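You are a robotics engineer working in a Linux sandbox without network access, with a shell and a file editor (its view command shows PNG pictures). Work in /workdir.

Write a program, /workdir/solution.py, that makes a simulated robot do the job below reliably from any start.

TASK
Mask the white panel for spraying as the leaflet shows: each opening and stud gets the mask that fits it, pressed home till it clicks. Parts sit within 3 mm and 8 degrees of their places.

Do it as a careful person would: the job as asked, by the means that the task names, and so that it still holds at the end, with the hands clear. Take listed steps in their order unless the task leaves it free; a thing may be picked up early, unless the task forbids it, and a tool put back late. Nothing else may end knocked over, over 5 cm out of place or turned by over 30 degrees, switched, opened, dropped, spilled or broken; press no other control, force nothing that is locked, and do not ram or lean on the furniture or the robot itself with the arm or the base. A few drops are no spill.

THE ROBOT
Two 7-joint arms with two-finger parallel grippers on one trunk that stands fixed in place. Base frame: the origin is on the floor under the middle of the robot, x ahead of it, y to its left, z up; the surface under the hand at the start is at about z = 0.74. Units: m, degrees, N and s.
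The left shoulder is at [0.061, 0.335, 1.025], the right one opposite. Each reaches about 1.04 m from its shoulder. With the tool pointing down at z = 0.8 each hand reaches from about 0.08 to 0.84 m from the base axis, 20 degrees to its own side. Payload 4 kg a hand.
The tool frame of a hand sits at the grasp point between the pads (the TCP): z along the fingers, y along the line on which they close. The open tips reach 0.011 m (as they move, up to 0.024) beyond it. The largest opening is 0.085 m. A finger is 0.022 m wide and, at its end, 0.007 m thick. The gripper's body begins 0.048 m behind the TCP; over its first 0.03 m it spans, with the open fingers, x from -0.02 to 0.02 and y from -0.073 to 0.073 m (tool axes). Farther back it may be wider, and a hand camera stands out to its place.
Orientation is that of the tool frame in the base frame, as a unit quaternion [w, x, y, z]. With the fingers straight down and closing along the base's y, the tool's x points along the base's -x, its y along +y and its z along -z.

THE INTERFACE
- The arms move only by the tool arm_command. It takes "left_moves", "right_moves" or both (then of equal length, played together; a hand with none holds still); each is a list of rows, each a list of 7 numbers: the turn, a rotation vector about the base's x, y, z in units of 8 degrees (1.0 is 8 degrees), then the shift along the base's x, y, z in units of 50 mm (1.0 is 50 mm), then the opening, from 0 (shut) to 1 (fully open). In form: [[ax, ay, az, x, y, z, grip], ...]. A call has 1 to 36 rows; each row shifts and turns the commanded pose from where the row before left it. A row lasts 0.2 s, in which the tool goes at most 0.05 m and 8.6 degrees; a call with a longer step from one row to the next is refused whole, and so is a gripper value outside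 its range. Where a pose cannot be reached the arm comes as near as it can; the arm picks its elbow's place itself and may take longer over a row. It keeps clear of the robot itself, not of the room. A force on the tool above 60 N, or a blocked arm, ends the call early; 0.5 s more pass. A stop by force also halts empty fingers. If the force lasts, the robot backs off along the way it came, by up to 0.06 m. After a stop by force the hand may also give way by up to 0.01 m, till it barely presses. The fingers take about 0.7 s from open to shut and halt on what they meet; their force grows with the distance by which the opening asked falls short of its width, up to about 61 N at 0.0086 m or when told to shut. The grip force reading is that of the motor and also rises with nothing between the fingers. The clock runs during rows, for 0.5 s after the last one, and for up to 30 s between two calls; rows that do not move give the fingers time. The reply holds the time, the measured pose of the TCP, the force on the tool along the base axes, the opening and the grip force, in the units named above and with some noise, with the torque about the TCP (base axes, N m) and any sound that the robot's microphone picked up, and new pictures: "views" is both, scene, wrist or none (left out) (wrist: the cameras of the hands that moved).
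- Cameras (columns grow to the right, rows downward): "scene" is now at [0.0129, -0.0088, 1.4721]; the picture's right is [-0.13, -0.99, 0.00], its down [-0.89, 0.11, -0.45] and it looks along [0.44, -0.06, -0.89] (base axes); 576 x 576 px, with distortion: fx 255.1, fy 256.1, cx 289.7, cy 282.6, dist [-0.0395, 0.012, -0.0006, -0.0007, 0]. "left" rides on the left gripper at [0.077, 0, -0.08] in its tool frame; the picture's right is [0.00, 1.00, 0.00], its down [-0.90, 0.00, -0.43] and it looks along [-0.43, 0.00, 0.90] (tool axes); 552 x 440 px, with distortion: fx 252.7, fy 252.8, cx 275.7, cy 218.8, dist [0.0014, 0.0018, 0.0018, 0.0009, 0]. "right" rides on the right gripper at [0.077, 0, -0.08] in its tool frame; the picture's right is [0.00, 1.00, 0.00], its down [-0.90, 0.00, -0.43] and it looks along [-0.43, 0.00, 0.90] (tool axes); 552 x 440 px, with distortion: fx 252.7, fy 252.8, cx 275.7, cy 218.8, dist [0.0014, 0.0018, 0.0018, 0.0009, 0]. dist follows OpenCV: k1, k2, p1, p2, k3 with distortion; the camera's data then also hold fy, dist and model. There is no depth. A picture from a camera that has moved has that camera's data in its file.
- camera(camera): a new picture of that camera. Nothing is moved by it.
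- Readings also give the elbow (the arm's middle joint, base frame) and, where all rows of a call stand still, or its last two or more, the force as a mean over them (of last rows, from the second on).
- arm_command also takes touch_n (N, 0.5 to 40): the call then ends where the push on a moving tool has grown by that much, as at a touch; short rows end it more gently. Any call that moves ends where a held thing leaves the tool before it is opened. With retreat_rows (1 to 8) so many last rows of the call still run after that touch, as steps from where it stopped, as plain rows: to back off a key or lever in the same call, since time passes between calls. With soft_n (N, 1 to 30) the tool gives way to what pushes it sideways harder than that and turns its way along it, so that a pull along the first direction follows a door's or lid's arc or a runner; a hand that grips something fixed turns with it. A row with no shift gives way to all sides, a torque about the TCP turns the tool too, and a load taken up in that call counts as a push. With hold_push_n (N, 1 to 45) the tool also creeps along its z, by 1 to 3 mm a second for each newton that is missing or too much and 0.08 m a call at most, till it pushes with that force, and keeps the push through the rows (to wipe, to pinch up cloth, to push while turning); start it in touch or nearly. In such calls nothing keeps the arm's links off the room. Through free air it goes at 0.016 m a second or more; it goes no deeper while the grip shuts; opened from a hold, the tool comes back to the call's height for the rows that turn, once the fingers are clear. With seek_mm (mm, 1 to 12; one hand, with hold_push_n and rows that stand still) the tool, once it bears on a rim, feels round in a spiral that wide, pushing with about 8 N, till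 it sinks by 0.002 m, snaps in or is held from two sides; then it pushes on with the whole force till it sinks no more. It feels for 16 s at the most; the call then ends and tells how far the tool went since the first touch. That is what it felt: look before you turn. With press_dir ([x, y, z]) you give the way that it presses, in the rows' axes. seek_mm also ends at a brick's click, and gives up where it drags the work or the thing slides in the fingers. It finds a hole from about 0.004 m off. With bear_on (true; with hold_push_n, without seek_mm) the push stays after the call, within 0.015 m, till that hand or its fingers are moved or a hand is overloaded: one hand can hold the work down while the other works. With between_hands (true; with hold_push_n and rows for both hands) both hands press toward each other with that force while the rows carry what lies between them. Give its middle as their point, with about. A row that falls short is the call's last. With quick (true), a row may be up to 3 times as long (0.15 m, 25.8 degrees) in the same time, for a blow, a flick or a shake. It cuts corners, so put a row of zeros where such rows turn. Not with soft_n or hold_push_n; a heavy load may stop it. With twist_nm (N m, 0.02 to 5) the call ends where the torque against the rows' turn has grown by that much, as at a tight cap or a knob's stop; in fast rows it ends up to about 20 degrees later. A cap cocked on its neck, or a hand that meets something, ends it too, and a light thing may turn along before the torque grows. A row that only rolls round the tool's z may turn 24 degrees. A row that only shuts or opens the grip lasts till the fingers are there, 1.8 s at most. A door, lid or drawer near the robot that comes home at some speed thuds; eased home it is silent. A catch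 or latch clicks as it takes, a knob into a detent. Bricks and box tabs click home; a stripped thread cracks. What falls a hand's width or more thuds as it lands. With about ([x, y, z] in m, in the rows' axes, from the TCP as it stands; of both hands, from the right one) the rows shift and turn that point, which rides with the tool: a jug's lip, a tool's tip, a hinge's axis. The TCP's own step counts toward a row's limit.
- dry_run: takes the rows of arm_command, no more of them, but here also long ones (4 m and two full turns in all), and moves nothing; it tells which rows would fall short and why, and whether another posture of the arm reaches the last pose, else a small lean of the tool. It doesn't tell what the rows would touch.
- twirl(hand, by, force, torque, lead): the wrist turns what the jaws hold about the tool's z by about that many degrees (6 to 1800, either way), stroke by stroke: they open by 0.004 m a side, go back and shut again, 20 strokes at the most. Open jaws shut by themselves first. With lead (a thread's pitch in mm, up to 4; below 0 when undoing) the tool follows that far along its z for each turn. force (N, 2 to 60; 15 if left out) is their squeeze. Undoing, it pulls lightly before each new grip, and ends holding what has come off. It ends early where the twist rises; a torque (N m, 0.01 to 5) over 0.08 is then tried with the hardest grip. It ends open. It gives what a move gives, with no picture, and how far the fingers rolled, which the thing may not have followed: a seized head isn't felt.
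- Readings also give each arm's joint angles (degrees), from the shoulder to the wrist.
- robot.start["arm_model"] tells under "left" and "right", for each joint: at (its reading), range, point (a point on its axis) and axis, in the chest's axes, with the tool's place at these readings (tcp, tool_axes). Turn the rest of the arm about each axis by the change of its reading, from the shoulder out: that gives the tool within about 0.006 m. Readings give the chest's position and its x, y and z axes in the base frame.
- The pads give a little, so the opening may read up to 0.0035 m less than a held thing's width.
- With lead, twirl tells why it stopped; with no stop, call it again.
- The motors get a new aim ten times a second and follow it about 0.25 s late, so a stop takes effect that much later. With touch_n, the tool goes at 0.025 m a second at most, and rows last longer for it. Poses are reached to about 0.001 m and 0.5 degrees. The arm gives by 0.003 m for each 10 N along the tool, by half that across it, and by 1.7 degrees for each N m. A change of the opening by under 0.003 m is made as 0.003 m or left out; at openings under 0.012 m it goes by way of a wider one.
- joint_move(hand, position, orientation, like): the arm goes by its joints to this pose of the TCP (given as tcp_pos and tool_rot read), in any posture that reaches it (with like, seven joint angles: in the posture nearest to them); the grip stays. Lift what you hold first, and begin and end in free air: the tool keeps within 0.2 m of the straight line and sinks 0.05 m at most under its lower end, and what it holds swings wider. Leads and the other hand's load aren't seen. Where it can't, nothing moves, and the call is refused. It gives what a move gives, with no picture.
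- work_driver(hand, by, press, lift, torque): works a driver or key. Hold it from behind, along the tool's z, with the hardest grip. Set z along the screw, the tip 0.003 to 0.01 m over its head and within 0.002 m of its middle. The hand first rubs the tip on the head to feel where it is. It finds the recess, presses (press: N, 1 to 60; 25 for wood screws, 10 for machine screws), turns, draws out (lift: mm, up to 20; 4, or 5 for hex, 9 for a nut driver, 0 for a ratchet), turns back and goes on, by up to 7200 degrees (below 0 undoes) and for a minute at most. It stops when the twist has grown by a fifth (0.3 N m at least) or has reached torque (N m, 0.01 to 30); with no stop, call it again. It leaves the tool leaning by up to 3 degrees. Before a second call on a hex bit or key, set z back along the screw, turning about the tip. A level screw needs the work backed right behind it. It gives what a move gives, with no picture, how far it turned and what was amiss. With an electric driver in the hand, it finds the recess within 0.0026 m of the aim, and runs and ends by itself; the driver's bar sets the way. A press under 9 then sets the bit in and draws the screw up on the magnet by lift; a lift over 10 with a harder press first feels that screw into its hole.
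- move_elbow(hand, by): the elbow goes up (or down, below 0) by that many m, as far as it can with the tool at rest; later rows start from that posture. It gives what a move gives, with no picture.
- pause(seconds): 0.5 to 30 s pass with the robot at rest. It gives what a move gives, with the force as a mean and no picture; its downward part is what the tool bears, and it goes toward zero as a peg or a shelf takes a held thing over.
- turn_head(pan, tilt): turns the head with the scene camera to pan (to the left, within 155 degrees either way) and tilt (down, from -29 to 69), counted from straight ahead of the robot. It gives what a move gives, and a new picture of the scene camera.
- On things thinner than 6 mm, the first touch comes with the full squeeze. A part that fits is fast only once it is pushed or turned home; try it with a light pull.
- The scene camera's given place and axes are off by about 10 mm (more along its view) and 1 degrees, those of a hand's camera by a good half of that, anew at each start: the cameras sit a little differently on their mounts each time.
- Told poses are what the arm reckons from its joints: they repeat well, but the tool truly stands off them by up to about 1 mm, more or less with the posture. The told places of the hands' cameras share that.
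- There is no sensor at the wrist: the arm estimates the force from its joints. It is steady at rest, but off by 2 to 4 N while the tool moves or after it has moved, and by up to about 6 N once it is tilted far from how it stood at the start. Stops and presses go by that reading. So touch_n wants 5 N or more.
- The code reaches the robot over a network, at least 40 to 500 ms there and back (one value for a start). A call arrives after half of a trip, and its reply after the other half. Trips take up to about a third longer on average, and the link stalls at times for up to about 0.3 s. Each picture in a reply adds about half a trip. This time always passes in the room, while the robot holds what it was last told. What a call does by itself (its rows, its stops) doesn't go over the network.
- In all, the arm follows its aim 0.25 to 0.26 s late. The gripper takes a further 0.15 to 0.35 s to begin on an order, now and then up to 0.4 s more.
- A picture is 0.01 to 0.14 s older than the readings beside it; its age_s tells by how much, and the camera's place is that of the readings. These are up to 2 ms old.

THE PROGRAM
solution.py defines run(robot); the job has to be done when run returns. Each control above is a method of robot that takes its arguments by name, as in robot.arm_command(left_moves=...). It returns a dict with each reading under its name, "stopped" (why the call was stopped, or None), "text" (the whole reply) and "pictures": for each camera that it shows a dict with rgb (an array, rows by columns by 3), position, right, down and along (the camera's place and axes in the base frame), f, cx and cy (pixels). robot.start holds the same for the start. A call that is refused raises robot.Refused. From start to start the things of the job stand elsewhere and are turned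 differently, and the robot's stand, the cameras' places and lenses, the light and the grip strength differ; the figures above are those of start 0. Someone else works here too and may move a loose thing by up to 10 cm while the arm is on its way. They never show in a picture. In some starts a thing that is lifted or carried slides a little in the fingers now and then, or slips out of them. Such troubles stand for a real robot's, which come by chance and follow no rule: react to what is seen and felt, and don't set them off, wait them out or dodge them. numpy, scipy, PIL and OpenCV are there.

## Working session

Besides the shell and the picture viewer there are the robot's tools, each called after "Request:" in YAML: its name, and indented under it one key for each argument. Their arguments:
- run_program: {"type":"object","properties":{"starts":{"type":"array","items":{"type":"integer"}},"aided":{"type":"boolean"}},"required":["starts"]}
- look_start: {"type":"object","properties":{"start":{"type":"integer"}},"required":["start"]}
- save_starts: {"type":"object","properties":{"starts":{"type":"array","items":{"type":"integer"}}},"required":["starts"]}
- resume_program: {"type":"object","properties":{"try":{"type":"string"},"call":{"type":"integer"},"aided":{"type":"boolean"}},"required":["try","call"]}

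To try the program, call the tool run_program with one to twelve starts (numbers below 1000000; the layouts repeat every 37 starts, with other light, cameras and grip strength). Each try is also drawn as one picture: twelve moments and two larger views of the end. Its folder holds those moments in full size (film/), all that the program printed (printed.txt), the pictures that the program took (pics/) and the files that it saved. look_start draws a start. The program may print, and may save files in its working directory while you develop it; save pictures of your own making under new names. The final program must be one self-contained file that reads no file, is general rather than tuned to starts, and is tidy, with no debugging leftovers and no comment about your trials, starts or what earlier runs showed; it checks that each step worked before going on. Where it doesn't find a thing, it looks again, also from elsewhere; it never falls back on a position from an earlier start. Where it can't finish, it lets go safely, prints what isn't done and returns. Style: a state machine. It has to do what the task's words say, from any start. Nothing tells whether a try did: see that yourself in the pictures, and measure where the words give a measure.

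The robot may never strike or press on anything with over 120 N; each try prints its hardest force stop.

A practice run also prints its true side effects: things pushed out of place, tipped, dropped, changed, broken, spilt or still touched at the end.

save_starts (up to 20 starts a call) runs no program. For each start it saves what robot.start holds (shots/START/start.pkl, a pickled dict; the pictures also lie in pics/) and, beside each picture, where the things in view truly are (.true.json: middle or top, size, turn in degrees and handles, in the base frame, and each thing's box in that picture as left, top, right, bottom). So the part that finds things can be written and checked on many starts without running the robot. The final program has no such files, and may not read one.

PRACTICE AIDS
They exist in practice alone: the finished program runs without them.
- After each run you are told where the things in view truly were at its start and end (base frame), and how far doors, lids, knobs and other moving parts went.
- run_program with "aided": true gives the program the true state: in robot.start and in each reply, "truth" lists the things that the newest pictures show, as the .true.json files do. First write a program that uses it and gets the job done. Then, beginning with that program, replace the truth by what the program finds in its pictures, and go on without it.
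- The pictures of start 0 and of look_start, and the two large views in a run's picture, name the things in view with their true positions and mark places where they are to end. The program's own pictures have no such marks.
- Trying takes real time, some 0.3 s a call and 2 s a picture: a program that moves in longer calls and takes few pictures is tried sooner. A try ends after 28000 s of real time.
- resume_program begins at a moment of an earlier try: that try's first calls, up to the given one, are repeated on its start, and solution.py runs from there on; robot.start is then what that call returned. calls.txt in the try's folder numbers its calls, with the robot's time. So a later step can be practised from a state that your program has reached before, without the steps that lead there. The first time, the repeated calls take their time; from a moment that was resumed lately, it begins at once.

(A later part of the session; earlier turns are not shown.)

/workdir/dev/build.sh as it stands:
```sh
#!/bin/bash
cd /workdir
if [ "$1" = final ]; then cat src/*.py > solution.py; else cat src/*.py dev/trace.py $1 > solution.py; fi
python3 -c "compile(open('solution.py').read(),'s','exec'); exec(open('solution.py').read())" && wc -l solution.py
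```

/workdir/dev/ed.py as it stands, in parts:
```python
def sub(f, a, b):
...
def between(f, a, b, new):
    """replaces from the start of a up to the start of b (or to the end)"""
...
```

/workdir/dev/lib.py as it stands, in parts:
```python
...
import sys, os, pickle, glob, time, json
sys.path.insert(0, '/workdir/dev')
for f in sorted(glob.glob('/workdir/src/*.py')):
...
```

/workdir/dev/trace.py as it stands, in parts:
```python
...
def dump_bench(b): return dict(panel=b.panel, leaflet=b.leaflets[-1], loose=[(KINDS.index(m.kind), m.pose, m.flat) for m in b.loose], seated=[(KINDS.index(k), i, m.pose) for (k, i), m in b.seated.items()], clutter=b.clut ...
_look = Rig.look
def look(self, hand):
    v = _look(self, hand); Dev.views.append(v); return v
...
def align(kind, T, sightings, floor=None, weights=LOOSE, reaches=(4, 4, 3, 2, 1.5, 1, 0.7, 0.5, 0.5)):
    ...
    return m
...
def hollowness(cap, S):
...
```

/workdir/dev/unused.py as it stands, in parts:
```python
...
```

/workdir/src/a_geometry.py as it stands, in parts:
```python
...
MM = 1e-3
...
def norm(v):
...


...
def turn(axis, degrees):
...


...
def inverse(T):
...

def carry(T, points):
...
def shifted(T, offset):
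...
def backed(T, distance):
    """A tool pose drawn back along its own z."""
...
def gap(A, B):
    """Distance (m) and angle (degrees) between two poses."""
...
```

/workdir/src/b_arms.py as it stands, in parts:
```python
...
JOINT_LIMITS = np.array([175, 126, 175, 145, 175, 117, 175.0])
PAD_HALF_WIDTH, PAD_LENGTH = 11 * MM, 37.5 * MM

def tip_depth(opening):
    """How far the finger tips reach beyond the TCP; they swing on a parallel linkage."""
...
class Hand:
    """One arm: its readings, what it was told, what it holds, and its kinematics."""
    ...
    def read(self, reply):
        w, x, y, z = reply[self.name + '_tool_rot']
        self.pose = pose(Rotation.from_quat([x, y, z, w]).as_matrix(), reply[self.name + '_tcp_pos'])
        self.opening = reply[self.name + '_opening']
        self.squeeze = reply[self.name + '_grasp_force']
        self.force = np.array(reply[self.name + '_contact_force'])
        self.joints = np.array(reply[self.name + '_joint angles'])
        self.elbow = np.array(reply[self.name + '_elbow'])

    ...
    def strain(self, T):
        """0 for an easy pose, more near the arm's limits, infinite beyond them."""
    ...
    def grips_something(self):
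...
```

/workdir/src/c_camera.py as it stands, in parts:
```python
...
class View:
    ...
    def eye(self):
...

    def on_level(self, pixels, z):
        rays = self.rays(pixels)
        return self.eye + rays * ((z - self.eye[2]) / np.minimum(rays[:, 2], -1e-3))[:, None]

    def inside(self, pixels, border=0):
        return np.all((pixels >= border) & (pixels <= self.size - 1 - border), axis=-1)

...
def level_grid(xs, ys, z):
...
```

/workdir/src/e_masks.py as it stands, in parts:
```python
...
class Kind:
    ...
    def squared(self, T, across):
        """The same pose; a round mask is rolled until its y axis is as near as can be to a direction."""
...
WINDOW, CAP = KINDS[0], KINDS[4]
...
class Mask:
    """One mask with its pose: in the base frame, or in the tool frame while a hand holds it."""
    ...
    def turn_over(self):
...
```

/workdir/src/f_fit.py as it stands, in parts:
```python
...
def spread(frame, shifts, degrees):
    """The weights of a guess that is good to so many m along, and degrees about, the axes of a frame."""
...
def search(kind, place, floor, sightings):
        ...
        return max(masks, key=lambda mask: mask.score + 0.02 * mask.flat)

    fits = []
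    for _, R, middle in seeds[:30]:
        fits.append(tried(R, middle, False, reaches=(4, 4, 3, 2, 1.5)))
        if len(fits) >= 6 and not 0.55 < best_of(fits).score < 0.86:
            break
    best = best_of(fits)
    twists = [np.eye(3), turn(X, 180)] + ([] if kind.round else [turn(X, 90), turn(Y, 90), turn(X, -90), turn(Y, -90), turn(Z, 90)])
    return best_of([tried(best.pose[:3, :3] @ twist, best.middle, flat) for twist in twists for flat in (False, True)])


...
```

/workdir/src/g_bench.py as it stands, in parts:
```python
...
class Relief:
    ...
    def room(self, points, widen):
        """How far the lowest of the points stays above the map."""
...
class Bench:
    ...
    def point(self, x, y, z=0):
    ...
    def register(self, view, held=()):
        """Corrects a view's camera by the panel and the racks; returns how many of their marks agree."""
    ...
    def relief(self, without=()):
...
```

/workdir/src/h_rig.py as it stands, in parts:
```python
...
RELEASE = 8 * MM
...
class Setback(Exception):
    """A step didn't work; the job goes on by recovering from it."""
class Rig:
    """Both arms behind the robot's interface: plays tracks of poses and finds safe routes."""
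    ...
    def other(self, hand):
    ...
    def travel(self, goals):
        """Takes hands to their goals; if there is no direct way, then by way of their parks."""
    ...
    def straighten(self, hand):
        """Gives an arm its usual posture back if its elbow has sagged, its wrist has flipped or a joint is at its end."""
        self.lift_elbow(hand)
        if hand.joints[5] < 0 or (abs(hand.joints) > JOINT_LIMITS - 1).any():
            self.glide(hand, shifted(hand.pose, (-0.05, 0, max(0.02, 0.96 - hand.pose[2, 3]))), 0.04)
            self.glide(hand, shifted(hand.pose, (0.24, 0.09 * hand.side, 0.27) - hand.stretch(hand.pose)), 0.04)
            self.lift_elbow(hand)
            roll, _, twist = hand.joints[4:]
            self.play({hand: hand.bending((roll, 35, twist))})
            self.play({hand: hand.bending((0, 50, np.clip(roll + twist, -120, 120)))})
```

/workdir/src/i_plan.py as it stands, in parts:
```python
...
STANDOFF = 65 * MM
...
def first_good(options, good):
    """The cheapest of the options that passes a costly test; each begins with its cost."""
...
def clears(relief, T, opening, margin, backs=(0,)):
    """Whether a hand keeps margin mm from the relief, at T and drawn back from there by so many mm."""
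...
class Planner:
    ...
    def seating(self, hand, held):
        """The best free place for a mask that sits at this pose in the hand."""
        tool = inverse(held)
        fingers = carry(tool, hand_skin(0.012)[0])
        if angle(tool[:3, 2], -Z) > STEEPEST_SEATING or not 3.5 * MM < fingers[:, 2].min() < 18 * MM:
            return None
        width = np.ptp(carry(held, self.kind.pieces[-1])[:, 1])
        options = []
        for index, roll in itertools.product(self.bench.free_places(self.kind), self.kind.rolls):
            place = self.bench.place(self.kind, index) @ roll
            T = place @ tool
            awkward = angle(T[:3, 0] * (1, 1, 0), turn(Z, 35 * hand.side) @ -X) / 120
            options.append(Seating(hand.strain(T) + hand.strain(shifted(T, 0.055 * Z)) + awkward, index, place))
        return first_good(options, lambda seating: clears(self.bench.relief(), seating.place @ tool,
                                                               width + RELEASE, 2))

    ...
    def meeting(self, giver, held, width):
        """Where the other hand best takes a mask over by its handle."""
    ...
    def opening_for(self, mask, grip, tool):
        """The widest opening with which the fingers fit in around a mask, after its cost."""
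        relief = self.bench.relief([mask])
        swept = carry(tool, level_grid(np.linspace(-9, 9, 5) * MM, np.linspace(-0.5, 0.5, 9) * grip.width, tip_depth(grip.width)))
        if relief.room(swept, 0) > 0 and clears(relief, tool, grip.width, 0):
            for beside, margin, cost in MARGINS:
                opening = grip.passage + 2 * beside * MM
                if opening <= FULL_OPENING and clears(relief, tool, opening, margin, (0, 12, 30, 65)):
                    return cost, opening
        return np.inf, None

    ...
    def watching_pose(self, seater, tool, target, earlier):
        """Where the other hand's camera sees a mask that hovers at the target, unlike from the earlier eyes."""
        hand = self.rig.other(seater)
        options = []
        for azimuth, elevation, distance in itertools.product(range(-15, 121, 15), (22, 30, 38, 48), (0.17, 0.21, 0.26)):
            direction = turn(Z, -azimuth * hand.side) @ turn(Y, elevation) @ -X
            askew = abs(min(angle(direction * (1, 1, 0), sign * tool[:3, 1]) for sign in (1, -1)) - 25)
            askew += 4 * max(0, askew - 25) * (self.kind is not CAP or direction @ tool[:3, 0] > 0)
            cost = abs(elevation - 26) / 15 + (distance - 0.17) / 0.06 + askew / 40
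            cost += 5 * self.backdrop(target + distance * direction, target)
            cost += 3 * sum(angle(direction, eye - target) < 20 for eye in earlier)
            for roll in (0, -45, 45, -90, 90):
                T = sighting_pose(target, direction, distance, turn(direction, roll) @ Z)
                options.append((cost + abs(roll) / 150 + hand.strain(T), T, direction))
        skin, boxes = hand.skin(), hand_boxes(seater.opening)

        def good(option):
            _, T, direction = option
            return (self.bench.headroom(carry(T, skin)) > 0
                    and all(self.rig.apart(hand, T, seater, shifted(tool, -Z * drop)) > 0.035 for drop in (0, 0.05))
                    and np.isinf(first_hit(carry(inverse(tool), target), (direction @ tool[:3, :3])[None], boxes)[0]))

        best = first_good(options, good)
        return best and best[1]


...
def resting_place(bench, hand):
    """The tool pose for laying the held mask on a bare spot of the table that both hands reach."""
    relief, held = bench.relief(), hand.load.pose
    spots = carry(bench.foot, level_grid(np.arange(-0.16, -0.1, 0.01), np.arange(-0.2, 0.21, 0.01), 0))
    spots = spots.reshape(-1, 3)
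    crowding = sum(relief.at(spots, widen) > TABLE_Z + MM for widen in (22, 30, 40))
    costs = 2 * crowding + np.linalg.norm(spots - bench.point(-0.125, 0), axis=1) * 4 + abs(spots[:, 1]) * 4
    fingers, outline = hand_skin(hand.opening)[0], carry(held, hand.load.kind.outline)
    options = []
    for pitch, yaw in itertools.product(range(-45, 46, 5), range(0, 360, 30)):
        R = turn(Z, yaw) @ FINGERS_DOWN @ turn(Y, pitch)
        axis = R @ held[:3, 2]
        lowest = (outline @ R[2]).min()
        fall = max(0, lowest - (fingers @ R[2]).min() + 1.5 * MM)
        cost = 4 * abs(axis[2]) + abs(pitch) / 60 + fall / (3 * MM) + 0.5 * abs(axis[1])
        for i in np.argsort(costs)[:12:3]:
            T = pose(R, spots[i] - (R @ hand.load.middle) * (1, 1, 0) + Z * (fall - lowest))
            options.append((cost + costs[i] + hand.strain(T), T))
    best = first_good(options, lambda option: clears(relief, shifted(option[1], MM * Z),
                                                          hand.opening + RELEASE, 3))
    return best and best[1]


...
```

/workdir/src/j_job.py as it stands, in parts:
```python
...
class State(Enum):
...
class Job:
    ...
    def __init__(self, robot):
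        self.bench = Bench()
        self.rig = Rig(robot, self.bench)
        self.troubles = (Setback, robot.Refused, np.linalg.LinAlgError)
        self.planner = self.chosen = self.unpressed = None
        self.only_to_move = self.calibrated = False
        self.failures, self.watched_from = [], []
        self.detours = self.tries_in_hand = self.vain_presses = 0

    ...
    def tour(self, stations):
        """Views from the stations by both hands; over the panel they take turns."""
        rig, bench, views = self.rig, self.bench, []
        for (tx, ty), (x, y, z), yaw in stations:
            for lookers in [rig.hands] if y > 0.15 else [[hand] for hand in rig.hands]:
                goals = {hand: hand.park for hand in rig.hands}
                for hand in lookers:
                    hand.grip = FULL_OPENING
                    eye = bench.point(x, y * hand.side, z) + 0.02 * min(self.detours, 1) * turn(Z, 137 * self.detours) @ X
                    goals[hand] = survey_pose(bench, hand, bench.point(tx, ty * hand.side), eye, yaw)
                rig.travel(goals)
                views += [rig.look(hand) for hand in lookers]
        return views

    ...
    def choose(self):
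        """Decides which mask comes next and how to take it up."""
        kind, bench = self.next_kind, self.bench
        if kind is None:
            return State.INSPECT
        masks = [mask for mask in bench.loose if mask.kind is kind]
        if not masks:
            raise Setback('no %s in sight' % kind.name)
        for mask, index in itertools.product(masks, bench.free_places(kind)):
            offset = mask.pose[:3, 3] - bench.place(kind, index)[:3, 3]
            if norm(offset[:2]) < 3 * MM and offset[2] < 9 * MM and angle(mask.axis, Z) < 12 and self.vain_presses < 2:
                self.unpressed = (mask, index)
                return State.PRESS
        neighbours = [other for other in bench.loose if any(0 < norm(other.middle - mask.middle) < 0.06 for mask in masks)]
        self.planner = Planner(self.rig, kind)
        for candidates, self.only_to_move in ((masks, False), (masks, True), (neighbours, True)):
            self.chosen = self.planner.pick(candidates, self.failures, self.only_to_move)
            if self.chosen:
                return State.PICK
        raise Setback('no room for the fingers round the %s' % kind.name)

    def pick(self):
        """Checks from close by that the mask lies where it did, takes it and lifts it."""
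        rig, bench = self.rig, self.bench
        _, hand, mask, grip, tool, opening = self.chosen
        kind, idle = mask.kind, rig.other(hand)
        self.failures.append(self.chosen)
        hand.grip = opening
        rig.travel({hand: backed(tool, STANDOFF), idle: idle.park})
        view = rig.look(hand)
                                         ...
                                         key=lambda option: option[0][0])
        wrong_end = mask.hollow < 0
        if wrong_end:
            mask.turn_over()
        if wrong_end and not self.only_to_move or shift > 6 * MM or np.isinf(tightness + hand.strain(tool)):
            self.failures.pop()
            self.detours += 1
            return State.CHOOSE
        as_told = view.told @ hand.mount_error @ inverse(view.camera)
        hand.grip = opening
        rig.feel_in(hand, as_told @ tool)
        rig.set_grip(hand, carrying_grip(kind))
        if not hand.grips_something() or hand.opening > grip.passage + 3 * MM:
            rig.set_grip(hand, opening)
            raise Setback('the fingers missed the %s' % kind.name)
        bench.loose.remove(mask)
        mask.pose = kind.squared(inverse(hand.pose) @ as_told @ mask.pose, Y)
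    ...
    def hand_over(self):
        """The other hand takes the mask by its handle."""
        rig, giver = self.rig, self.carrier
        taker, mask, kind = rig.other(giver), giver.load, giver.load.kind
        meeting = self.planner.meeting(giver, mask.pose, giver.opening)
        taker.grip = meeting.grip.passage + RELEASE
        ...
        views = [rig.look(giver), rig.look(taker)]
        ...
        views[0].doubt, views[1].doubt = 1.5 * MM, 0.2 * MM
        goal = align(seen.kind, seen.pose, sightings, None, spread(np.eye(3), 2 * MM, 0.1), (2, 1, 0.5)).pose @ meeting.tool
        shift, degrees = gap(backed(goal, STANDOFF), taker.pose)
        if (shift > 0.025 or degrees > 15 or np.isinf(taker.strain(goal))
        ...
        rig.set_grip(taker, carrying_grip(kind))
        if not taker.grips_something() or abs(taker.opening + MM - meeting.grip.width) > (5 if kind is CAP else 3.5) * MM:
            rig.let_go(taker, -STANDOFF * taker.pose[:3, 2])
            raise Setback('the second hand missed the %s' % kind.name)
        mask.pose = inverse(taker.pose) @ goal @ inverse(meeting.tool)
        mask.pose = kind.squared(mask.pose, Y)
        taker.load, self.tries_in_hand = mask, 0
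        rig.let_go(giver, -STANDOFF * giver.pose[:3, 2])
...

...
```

```bash
cd /workdir; python3 - <<'E'
import sys; sys.path.insert(0,'/workdir/dev')
from ed import *
between('c', "    def on_level(", "    def inside(", "")
sub('b', "PAD_HALF_WIDTH, PAD_LENGTH = 11 * MM, 37.5 * MM", "PAD_HALF_WIDTH = 11 * MM")
sub('b', "        self.force = np.array(reply[self.name + '_contact_force'])\n", "")
sub('f', "    twists = [np.eye(3), turn(X, 180)] + ([] if kind.round else [turn(X, 90), turn(Y, 90), turn(X, -90), turn(Y, -90), turn(Z, 90)])\n",
"    twists = [np.eye(3), turn(X, 180)] + [turn(axis, 90) for axis in (X, Y, -X, -Y, Z) if not kind.round]\n")
sub('h', '"""Gives an arm its usual posture back if its elbow has sagged, its wrist has flipped or a joint is at its end."""',
 '"""Restores an arm\'s usual posture if its elbow has sagged, its wrist has flipped or a joint is at its end."""')
sub('i', """        swept = carry(tool, level_grid(np.linspace(-9, 9, 5) * MM, np.linspace(-0.5, 0.5, 9) * grip.width, tip_depth(grip.width)))
        if relief.room(swept, 0) > 0 and""", """        swept = level_grid(np.linspace(-9, 9, 5) * MM, np.linspace(-0.5, 0.5, 9) * grip.width, tip_depth(grip.width))
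        if relief.room(carry(tool, swept), 0) > 0 and""")
sub('i', """        for azimuth, elevation, distance in itertools.product(range(-15, 121, 15), (22, 30, 38, 48), (0.17, 0.21, 0.26)):
""", """        stands = itertools.product(range(-15, 121, 15), (22, 30, 38, 48), (0.17, 0.21, 0.26))
        for azimuth, elevation, distance in stands:
""")
sub('i', """        return first_good(options, lambda seating: clears(self.bench.relief(), seating.place @ tool,
                                                               width + RELEASE, 2))""",
"""        return first_good(options, lambda way: clears(self.bench.relief(), way.place @ tool, width + RELEASE, 2))""")
sub('i', """    best = first_good(options, lambda option: clears(relief, shifted(option[1], MM * Z),
                                                          hand.opening + RELEASE, 3))""",
"""    best = first_good(options, lambda option: clears(relief, shifted(option[1], MM * Z), hand.opening + RELEASE, 3))""")
sub('j', """        \"\"\"Views from the stations by both hands; over the panel they take turns.\"\"\"
        rig, bench, views = self.rig, self.bench, []
""", """        \"\"\"Views from the stations by both hands, in turn over the panel, and from a little aside after a setback.\"\"\"
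        rig, bench, views = self.rig, self.bench, []
        aside = 0.02 * min(self.detours, 1) * turn(Z, 137 * self.detours) @ X
""")
sub('j', "eye = bench.point(x, y * hand.side, z) + 0.02 * min(self.detours, 1) * turn(Z, 137 * self.detours) @ X", "eye = bench.point(x, y * hand.side, z) + aside")
sub('j', """        neighbours = [other for other in bench.loose if any(0 < norm(other.middle - mask.middle) < 0.06 for mask in masks)]
""", """        neighbours = [other for other in bench.loose
                      if any(0 < norm(other.middle - mask.middle) < 0.06 for mask in masks)]
""")
sub('j', "(Setback, robot.Refused, np.linalg.LinAlgError)", "(Setback, robot.Refused, ValueError, cv2.error)")
between('j', "    def pick(self):", "        as_told = view.told", '''    def look_closely(self, hand, mask):
        """Finds a lying mask anew with the hand that stands over it; returns the view, and the mask as it was."""
        bench, kind, before = self.bench, mask.kind, Mask(mask.kind, mask.pose)
        view = self.rig.look(hand)
        bench.register(view)
        view.doubt = 0.2 * MM
        sightings = bench.sightings([view], kind, mask.middle, kind.radius + 12 * MM, mask)
        tilt = 0.1 if mask.flat else 3
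        seen = sightings and align(kind, mask.pose, sightings, bench.floor, spread(np.eye(3), 4 * MM, (tilt, tilt, 15)))
        if not seen or seen.score < 0.7:
            raise Setback('the %s is not where it was' % kind.name)
        mask.pose = seen.pose
        mask.hollow += hollowness(mask, sightings) if kind is CAP else 0
        return view, before

    def pick(self):
        """Checks from close by that the mask lies where it did, takes it and lifts it."""
        rig, bench = self.rig, self.bench
        _, hand, mask, grip, tool, opening = self.chosen
        kind, idle = mask.kind, rig.other(hand)
        self.failures.append(self.chosen)
        hand.grip = opening
        rig.travel({hand: backed(tool, STANDOFF), idle: idle.park})
        view, before = self.look_closely(hand, mask)
        shift, tools = mask.middle - before.middle, [mask.pose @ inverse(before.pose) @ tool]
        if gap(mask.pose, before.pose)[1] < 4:
            tools.append(shifted(tool, shift))
        options = [(*self.planner.opening_for(mask, grip, T), T) for T in tools]
        tightness, opening, tool = min(options, key=lambda option: option[0])
        wrong_end = mask.hollow < 0
        if wrong_end:
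            mask.turn_over()
        if wrong_end and not self.only_to_move or norm(shift) > 6 * MM or np.isinf(tightness + hand.strain(tool)):
            self.failures.pop()
            self.detours += 1
            return State.CHOOSE
''')
sub('j', """        goal = align(seen.kind, seen.pose, sightings, None, spread(np.eye(3), 2 * MM, 0.1), (2, 1, 0.5)).pose @ meeting.tool
""", """        seen = align(seen.kind, seen.pose, sightings, None, spread(np.eye(3), 2 * MM, 0.1), (2, 1, 0.5))
        goal = seen.pose @ meeting.tool
""")
sub('j', """        if not taker.grips_something() or abs(taker.opening + MM - meeting.grip.width) > (5 if kind is CAP else 3.5) * MM:
""", """        misfit = abs(taker.opening + MM - meeting.grip.width)
        if not taker.grips_something() or misfit > (5 if kind is CAP else 3.5) * MM:
""")
sub('j', """        mask.pose = inverse(taker.pose) @ goal @ inverse(meeting.tool)
        mask.pose = kind.squared(mask.pose, Y)
""", """        mask.pose = kind.squared(inverse(taker.pose) @ seen.pose, Y)
""")
sub('/workdir/dev/trace.py', "_look = Rig.look\n", """_read = Hand.read
def hread(self, reply):
    _read(self, reply); self.force = np.array(reply[self.name + '_contact_force'])
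Hand.read = hread
_look = Rig.look
""")
E
for f in src/*.py; do awk -v f=$f 'length>120{print f":"FNR": "$0}' $f; done; python3 dev/unused.py | grep -v "^def \(locate\|survey\|choose\|disp\|hand_o\|seat\|press\|recover\|inspect\|give_up\|finish\)"; dev/build.sh; grep -n on_level dev/*.py | head -3
```

```text
2265 solution.py
dev/w2.py:8:    print((carry(inverse(T),v.on_level(uv,T[2,3]+0.014))/MM)[:,:2].round(1).tolist(), (carry(inverse(T),v.eye)/MM).round())
```

Request:
run_program:
  starts: [0,2,3,9,10,13,17]
  aided: true

```text
start 0: the program ran to its end; ended at 1084 s after 505 calls; force stops 0; side effects: none; picture: runs/026_start0/film.png
truly, at the start (base frame, m): window mask middle [0.461, 0.229, 0.755], turned -7.0 degrees; slot mask middle [0.573, 0.2, 0.748], turned 142.0 degrees; slot mask middle [0.462, -0.034, 0.748], turned 155.0 degrees; large masking plug middle [0.517, -0.2, 0.757], turned -166.0 degrees; medium masking plug middle [0.481, -0.298, 0.749], turned 148.0 degrees; medium masking plug middle [0.455, -0.448, 0.749], turned -46.0 degrees; masking cap middle [0.46, -0.358, 0.746], turned 169.0 degrees; masking cap middle [0.433, -0.228, 0.746], turned -61.0 degrees; masking cap middle [0.624, -0.272, 0.76], turned 42.0 degrees; small masking plug middle [0.461, 0.048, 0.747], turned -74.0 degrees; small masking plug middle [0.687, 0.24, 0.747], turned 166.0 degrees; small masking plug middle [0.498, -0.08, 0.747], turned 177.0 degrees; small masking plug middle [0.441, -0.134, 0.747], turned -179.0 degrees; sample cover middle [0.535, 0.36, 0.755], turned 0.0 degrees; retaining ring middle [0.54, -0.51, 0.748], turned 90.0 degrees
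truly, at the end (base frame, m): window mask middle [0.661, -0.07, 0.79], turned -89.0 degrees; slot mask middle [0.625, -0.182, 0.79], turned -91.0 degrees; slot mask middle [0.625, -0.018, 0.79], turned -90.0 degrees; large masking plug middle [0.661, -0.144, 0.79], turned 46.0 degrees; medium masking plug middle [0.595, -0.088, 0.79], turned 157.0 degrees; medium masking plug middle [0.589, -0.048, 0.79], turned -152.0 degrees; masking cap middle [0.579, -0.124, 0.794], turned -169.0 degrees; masking cap middle [0.617, -0.138, 0.794], turned 170.0 degrees; masking cap middle [0.579, -0.158, 0.794], turned 1.0 degrees; small masking plug middle [0.577, -0.006, 0.79], turned -141.0 degrees; small masking plug middle [0.673, -0.194, 0.79], turned 133.0 degrees; small masking plug middle [0.577, -0.194, 0.79], turned 146.0 degrees; small masking plug middle [0.673, -0.006, 0.79], turned -125.0 degrees; brown mailer right inner wall middle [0.415, 0.443, 0.741], turned to 0.0 degrees (shut 90.0, open 0.0); brown mailer right wall top middle [0.415, 0.475, 0.741], turned to 0.0 degrees (shut 90.0, open 0.0); brown mailer right outer wall middle [0.415, 0.508, 0.741], turned to -0.0 degrees (shut 90.0, open 0.0)
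truly, parts that move: brown mailer right inner wall turns from 90 (shut) to 0 (open) degrees: 0 at the start, 0 to 0 on the way, 0 at the end; brown mailer right wall top turns from 90 (shut) to 0 (open) degrees: 0 at the start, 0 to 0 on the way, 0 at the end; brown mailer right outer wall turns from 90 (shut) to 0 (open) degrees: -0 at the start, -0 to -0 on the way, -0 at the end; brown mailer right front ear turns from 90 (shut) to 0 (open) degrees: -0 at the start, -0 to -0 on the way, -0 at the end
END calls 505 sim 1084 real 982 seated 13

start 2: the program ran to its end; ended at 1035 s after 510 calls; force stops 0; side effects: none; picture: runs/026_start2/film.png
truly, at the start (base frame, m): window mask middle [0.397, 0.103, 0.755], turned 58.0 degrees; slot mask middle [0.611, 0.196, 0.748], turned 74.0 degrees; slot mask middle [0.743, 0.172, 0.748], turned -60.0 degrees; large masking plug middle [0.419, -0.273, 0.757], turned -31.0 degrees; medium masking plug middle [0.479, -0.07, 0.749], turned 41.0 degrees; medium masking plug middle [0.404, -0.36, 0.749], turned -127.0 degrees; masking cap middle [0.423, -0.112, 0.746], turned -151.0 degrees; masking cap middle [0.629, -0.392, 0.746], turned -93.0 degrees; masking cap middle [0.562, -0.285, 0.76], turned -21.0 degrees; small masking plug middle [0.684, 0.214, 0.747], turned 6.0 degrees; small masking plug middle [0.45, -0.157, 0.747], turned -63.0 degrees; small masking plug middle [0.503, 0.197, 0.747], turned -42.0 degrees; small masking plug middle [0.483, 0.025, 0.747], turned 126.0 degrees; sample cover middle [0.485, 0.36, 0.755], turned 0.0 degrees; leaflet middle [0.789, -0.145, 0.873], turned -90.0 degrees
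truly, at the end (base frame, m): window mask middle [0.611, -0.07, 0.79], turned -90.0 degrees; slot mask middle [0.575, -0.182, 0.79], turned -90.0 degrees; slot mask middle [0.575, -0.018, 0.79], turned -91.0 degrees; large masking plug middle [0.611, -0.144, 0.79], turned -42.0 degrees; medium masking plug middle [0.545, -0.088, 0.79], turned -63.0 degrees; medium masking plug middle [0.539, -0.048, 0.79], turned 41.0 degrees; masking cap middle [0.529, -0.124, 0.794], turned -169.0 degrees; masking cap middle [0.567, -0.138, 0.794], turned 171.0 degrees; masking cap middle [0.529, -0.158, 0.794], turned -148.0 degrees; small masking plug middle [0.623, -0.194, 0.79], turned -28.0 degrees; small masking plug middle [0.623, -0.006, 0.79], turned -148.0 degrees; small masking plug middle [0.527, -0.006, 0.79], turned -31.0 degrees; small masking plug middle [0.527, -0.194, 0.79], turned 164.0 degrees; sample cover middle [0.485, 0.36, 0.755], turned 0.0 degrees; brown mailer right inner wall middle [0.365, 0.443, 0.741], turned to 0.0 degrees (shut 90.0, open 0.0); brown mailer right wall top middle [0.365, 0.475, 0.741], turned to 0.0 degrees (shut 90.0, open 0.0)
truly, parts that move: brown mailer right inner wall turns from 90 (shut) to 0 (open) degrees: 0 at the start, 0 to 0 on the way, 0 at the end; brown mailer right wall top turns from 90 (shut) to 0 (open) degrees: 0 at the start, 0 to 0 on the way, 0 at the end; brown mailer right back ear turns from 90 (shut) to 0 (open) degrees: 0 at the start, 0 to 0 on the way, 0 at the end
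END calls 510 sim 1035 real 959 seated 13

start 3: the program ran to its end; ended at 1210 s after 534 calls; force stops 0; side effects: none; picture: runs/026_start3/film.png
truly, at the start (base frame, m): window mask middle [0.794, 0.329, 0.755], turned 118.0 degrees; slot mask middle [0.401, 0.363, 0.748], turned -68.0 degrees; slot mask middle [0.571, 0.389, 0.748], turned 29.0 degrees; large masking plug middle [0.621, -0.101, 0.757], turned -6.0 degrees; medium masking plug middle [0.572, -0.292, 0.749], turned -17.0 degrees; medium masking plug middle [0.394, -0.232, 0.749], turned -162.0 degrees; masking cap middle [0.514, -0.28, 0.746], turned -3.0 degrees; masking cap middle [0.634, -0.253, 0.746], turned -178.0 degrees; masking cap middle [0.43, 0.089, 0.746], turned -47.0 degrees; small masking plug middle [0.405, 0.214, 0.747], turned -39.0 degrees; small masking plug middle [0.414, -0.07, 0.747], turned -5.0 degrees; small masking plug middle [0.474, -0.037, 0.747], turned 104.0 degrees; small masking plug middle [0.481, 0.349, 0.747], turned 29.0 degrees; sample cover middle [0.485, 0.51, 0.755], turned 0.0 degrees; leaflet middle [0.781, 0.058, 0.873], turned -91.0 degrees; retaining ring middle [0.49, -0.36, 0.748], turned 90.0 degrees
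truly, at the end (base frame, m): window mask middle [0.611, 0.08, 0.79], turned -90.0 degrees; slot mask middle [0.575, 0.132, 0.79], turned -90.0 degrees; slot mask middle [0.575, -0.032, 0.79], turned -90.0 degrees; large masking plug middle [0.611, 0.006, 0.79], turned 70.0 degrees; medium masking plug middle [0.545, 0.062, 0.79], turned 20.0 degrees; medium masking plug middle [0.539, 0.102, 0.79], turned 137.0 degrees; masking cap middle [0.529, 0.026, 0.794], turned 16.0 degrees; masking cap middle [0.529, -0.008, 0.794], turned 169.0 degrees; masking cap middle [0.567, 0.012, 0.794], turned -39.0 degrees; small masking plug middle [0.623, -0.044, 0.79], turned -13.0 degrees; small masking plug middle [0.623, 0.144, 0.79], turned -96.0 degrees; small masking plug middle [0.527, 0.144, 0.79], turned 153.0 degrees; small masking plug middle [0.527, -0.044, 0.79], turned 161.0 degrees; air cap middle [0.49, -0.44, 0.758], turned -90.0 degrees; retaining ring middle [0.49, -0.36, 0.748], turned 90.0 degrees; sample cover middle [0.485, 0.51, 0.755], turned 0.0 degrees
truly, parts that move: brown mailer right inner wall turns from 90 (shut) to 0 (open) degrees: 0 at the start, 0 to 0 on the way, 0 at the end; brown mailer right wall top turns from 90 (shut) to 0 (open) degrees: 0 at the start, 0 to 0 on the way, 0 at the end
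END calls 534 sim 1209 real 1067 seated 13

start 9: the program ran to its end; ended at 1592 s after 863 calls; force stops 0; side effects: none; picture: runs/026_start9/film.png
truly, at the start (base frame, m): window mask middle [0.481, 0.283, 0.755], turned -176.0 degrees; slot mask middle [0.481, 0.017, 0.748], turned -115.0 degrees; slot mask middle [0.395, 0.252, 0.748], turned -101.0 degrees; large masking plug middle [0.388, -0.202, 0.757], turned 111.0 degrees; medium masking plug middle [0.449, -0.146, 0.749], turned -129.0 degrees; medium masking plug middle [0.51, -0.39, 0.749], turned 86.0 degrees; masking cap middle [0.532, -0.252, 0.76], turned 172.0 degrees; masking cap middle [0.426, -0.274, 0.746], turned 57.0 degrees; masking cap middle [0.648, -0.361, 0.746], turned -88.0 degrees; small masking plug middle [0.433, 0.138, 0.747], turned 65.0 degrees; small masking plug middle [0.696, 0.207, 0.747], turned -136.0 degrees; small masking plug middle [0.418, -0.087, 0.747], turned -138.0 degrees; small masking plug middle [0.562, 0.303, 0.747], turned -111.0 degrees; leaflet middle [0.776, -0.067, 0.873], turned -90.0 degrees; retaining ring middle [0.49, -0.46, 0.748], turned 90.0 degrees; sample cover middle [0.485, 0.41, 0.755], turned 0.0 degrees
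truly, at the end (base frame, m): window mask middle [0.611, -0.02, 0.79], turned 90.0 degrees; slot mask middle [0.575, -0.132, 0.79], turned -90.0 degrees; slot mask middle [0.575, 0.032, 0.79], turned -90.0 degrees; large masking plug middle [0.611, -0.094, 0.79], turned -160.0 degrees; medium masking plug middle [0.539, 0.002, 0.79], turned 127.0 degrees; medium masking plug middle [0.545, -0.038, 0.79], turned -141.0 degrees; masking cap middle [0.567, -0.088, 0.794], turned -148.0 degrees; masking cap middle [0.529, -0.108, 0.794], turned 25.0 degrees; masking cap middle [0.529, -0.074, 0.794], turned -137.0 degrees; small masking plug middle [0.527, -0.144, 0.79], turned -136.0 degrees; small masking plug middle [0.527, 0.044, 0.79], turned 156.0 degrees; small masking plug middle [0.623, 0.044, 0.79], turned -162.0 degrees; small masking plug middle [0.623, -0.144, 0.79], turned 148.0 degrees; sample cover middle [0.485, 0.41, 0.755], turned 0.0 degrees; retaining ring middle [0.49, -0.46, 0.748], turned 90.0 degrees; brown mailer right inner wall middle [0.365, 0.493, 0.741], turned to 0.0 degrees (shut 90.0, open 0.0)
truly, parts that move: brown mailer right inner wall turns from 90 (shut) to 0 (open) degrees: 0 at the start, 0 to 0 on the way, 0 at the end; brown mailer right wall top turns from 90 (shut) to 0 (open) degrees: 0 at the start, 0 to 0 on the way, 0 at the end; brown mailer right front ear turns from 90 (shut) to 0 (open) degrees: -0 at the start, -0 to -0 on the way, -0 at the end; brown mailer right outer wall turns from 90 (shut) to 0 (open) degrees: -0 at the start, -0 to -0 on the way, -0 at the end
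END calls 863 sim 1592 real 1339 seated 13

start 10: the program ran to its end; ended at 1121 s after 541 calls; force stops 0; side effects: none; picture: runs/026_start10/film.png
truly, at the start (base frame, m): window mask middle [0.594, 0.22, 0.755], turned -91.0 degrees; slot mask middle [0.418, 0.106, 0.748], turned 16.0 degrees; slot mask middle [0.478, -0.092, 0.748], turned 127.0 degrees; large masking plug middle [0.398, -0.249, 0.757], turned 82.0 degrees; medium masking plug middle [0.422, 0.005, 0.749], turned 160.0 degrees; medium masking plug middle [0.409, -0.431, 0.749], turned -140.0 degrees; masking cap middle [0.675, -0.302, 0.749], turned 38.0 degrees; masking cap middle [0.428, -0.327, 0.746], turned 16.0 degrees; masking cap middle [0.502, -0.279, 0.76], turned 28.0 degrees; small masking plug middle [0.477, -0.002, 0.747], turned -2.0 degrees; small masking plug middle [0.453, -0.195, 0.747], turned -37.0 degrees; small masking plug middle [0.417, -0.127, 0.747], turned -66.0 degrees; small masking plug middle [0.483, -0.052, 0.747], turned 59.0 degrees; retaining ring middle [0.49, -0.51, 0.748], turned 90.0 degrees; clogged nozzle middle [0.6, -0.537, 0.762], turned 90.0 degrees; sample cover middle [0.485, 0.36, 0.755], turned 0.0 degrees
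truly, at the end (base frame, m): window mask middle [0.611, -0.07, 0.79], turned -90.0 degrees; slot mask middle [0.575, -0.182, 0.79], turned -91.0 degrees; slot mask middle [0.575, -0.018, 0.79], turned 91.0 degrees; large masking plug middle [0.611, -0.144, 0.79], turned -165.0 degrees; medium masking plug middle [0.545, -0.088, 0.79], turned -151.0 degrees; medium masking plug middle [0.539, -0.048, 0.79], turned 122.0 degrees; masking cap middle [0.529, -0.158, 0.794], turned -53.0 degrees; masking cap middle [0.529, -0.124, 0.794], turned 45.0 degrees; masking cap middle [0.567, -0.138, 0.794], turned 11.0 degrees; small masking plug middle [0.527, -0.006, 0.79], turned -151.0 degrees; small masking plug middle [0.623, -0.006, 0.79], turned -150.0 degrees; small masking plug middle [0.527, -0.194, 0.79], turned 154.0 degrees; small masking plug middle [0.623, -0.194, 0.79], turned 162.0 degrees; sample cover middle [0.485, 0.36, 0.755], turned 0.0 degrees; brown mailer right inner wall middle [0.365, 0.443, 0.741], turned to 0.0 degrees (shut 90.0, open 0.0); brown mailer right wall top middle [0.365, 0.475, 0.741], turned to 0.0 degrees (shut 90.0, open 0.0)
truly, parts that move: brown mailer right inner wall turns from 90 (shut) to 0 (open) degrees: 0 at the start, 0 to 0 on the way, 0 at the end; brown mailer right wall top turns from 90 (shut) to 0 (open) degrees: 0 at the start, 0 to 0 on the way, 0 at the end; brown mailer right outer wall turns from 90 (shut) to 0 (open) degrees: -0 at the start, -0 to -0 on the way, -0 at the end; brown mailer right front ear turns from 90 (shut) to 0 (open) degrees: -0 at the start, -0 to -0 on the way, -0 at the end
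END calls 541 sim 1121 real 1004 seated 13

start 13: the program ran to its end; ended at 1043 s after 519 calls; force stops 0; side effects: none; picture: runs/026_start13/film.png
truly, at the start (base frame, m): window mask middle [0.412, 0.062, 0.755], turned 92.0 degrees; slot mask middle [0.663, 0.275, 0.748], turned 49.0 degrees; slot mask middle [0.51, 0.29, 0.748], turned 161.0 degrees; large masking plug middle [0.417, -0.148, 0.757], turned 131.0 degrees; medium masking plug middle [0.482, -0.046, 0.749], turned 143.0 degrees; medium masking plug middle [0.737, -0.24, 0.749], turned -3.0 degrees; masking cap middle [0.476, -0.13, 0.746], turned 75.0 degrees; masking cap middle [0.706, -0.324, 0.746], turned -17.0 degrees; masking cap middle [0.509, -0.356, 0.746], turned -118.0 degrees; small masking plug middle [0.477, 0.032, 0.747], turned -152.0 degrees; small masking plug middle [0.397, -0.079, 0.747], turned -99.0 degrees; small masking plug middle [0.412, 0.141, 0.747], turned 151.0 degrees; small masking plug middle [0.478, 0.106, 0.747], turned -15.0 degrees; sample cover middle [0.485, 0.41, 0.755], turned 0.0 degrees; retaining ring middle [0.49, -0.46, 0.748], turned 90.0 degrees; clogged nozzle middle [0.6, -0.487, 0.762], turned 90.0 degrees
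truly, at the end (base frame, m): window mask middle [0.611, -0.02, 0.79], turned 90.0 degrees; slot mask middle [0.575, -0.132, 0.79], turned -91.0 degrees; slot mask middle [0.575, 0.032, 0.79], turned -91.0 degrees; large masking plug middle [0.611, -0.094, 0.79], turned 126.0 degrees; medium masking plug middle [0.539, 0.002, 0.79], turned 108.0 degrees; medium masking plug middle [0.545, -0.038, 0.79], turned -139.0 degrees; masking cap middle [0.529, -0.074, 0.794], turned 7.0 degrees; masking cap middle [0.567, -0.088, 0.794], turned 23.0 degrees; masking cap middle [0.529, -0.108, 0.794], turned 9.0 degrees; small masking plug middle [0.527, 0.044, 0.79], turned -163.0 degrees; small masking plug middle [0.623, 0.044, 0.79], turned -145.0 degrees; small masking plug middle [0.623, -0.144, 0.79], turned 152.0 degrees; small masking plug middle [0.527, -0.144, 0.79], turned -162.0 degrees; sample cover middle [0.485, 0.41, 0.755], turned 0.0 degrees; retaining ring middle [0.49, -0.46, 0.748], turned 90.0 degrees; brown mailer right inner wall middle [0.365, 0.493, 0.741], turned to 0.0 degrees (shut 90.0, open 0.0)
truly, parts that move: brown mailer right inner wall turns from 90 (shut) to 0 (open) degrees: 0 at the start, 0 to 0 on the way, 0 at the end; brown mailer right wall top turns from 90 (shut) to 0 (open) degrees: 0 at the start, 0 to 0 on the way, 0 at the end; brown mailer right back ear turns from 90 (shut) to 0 (open) degrees: 0 at the start, 0 to 0 on the way, 0 at the end; brown mailer right outer wall turns from 90 (shut) to 0 (open) degrees: -0 at the start, -0 to -0 on the way, -0 at the end
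END calls 519 sim 1043 real 952 seated 13

start 17: the program ran to its end; ended at 111 s after 42 calls; force stops 0; side effects: none; picture: runs/026_start17/film.png
truly, at the start (base frame, m): window mask middle [0.501, 0.425, 0.755], turned -27.0 degrees; slot mask middle [0.392, 0.404, 0.748], turned -135.0 degrees; slot mask middle [0.609, 0.251, 0.748], turned 172.0 degrees; large masking plug middle [0.454, -0.05, 0.757], turned 85.0 degrees; medium masking plug middle [0.441, -0.223, 0.749], turned 74.0 degrees; medium masking plug middle [0.52, -0.047, 0.749], turned -136.0 degrees; masking cap middle [0.4, -0.081, 0.746], turned 44.0 degrees; masking cap middle [0.48, 0.005, 0.746], turned -94.0 degrees; masking cap middle [0.43, -0.1, 0.746], turned -116.0 degrees; small masking plug middle [0.398, 0.144, 0.747], turned -82.0 degrees; small masking plug middle [0.416, 0.336, 0.747], turned -71.0 degrees; small masking plug middle [0.449, 0.087, 0.747], turned 98.0 degrees; small masking plug middle [0.397, 0.273, 0.747], turned -95.0 degrees; sample cover middle [0.485, 0.56, 0.755], turned 0.0 degrees
truly, at the end (base frame, m): window mask middle [0.501, 0.425, 0.755], turned -27.0 degrees; slot mask middle [0.392, 0.404, 0.748], turned -135.0 degrees; slot mask middle [0.609, 0.251, 0.748], turned 172.0 degrees; large masking plug middle [0.454, -0.05, 0.757], turned 85.0 degrees; medium masking plug middle [0.441, -0.223, 0.749], turned 74.0 degrees; medium masking plug middle [0.52, -0.047, 0.749], turned -136.0 degrees; masking cap middle [0.4, -0.081, 0.746], turned 44.0 degrees; masking cap middle [0.48, 0.005, 0.746], turned -94.0 degrees; masking cap middle [0.43, -0.1, 0.746], turned -116.0 degrees; small masking plug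 middle [0.398, 0.144, 0.747], turned -82.0 degrees; small masking plug middle [0.416, 0.336, 0.747], turned -71.0 degrees; small masking plug middle [0.449, 0.087, 0.747], turned 98.0 degrees; small masking plug middle [0.397, 0.273, 0.747], turned -95.0 degrees; air cap middle [0.49, -0.39, 0.758], turned -90.0 degrees; retaining ring middle [0.49, -0.31, 0.748], turned 90.0 degrees; new nozzle middle [0.6, -0.383, 0.762], turned 90.0 degrees
not done: 1 x window mask
not done: 2 x slot mask
not done: 1 x large plug
not done: 2 x medium plug
not done: 3 x cap
not done: 4 x small plug
END calls 42 sim 111 real 131 seated 0
```

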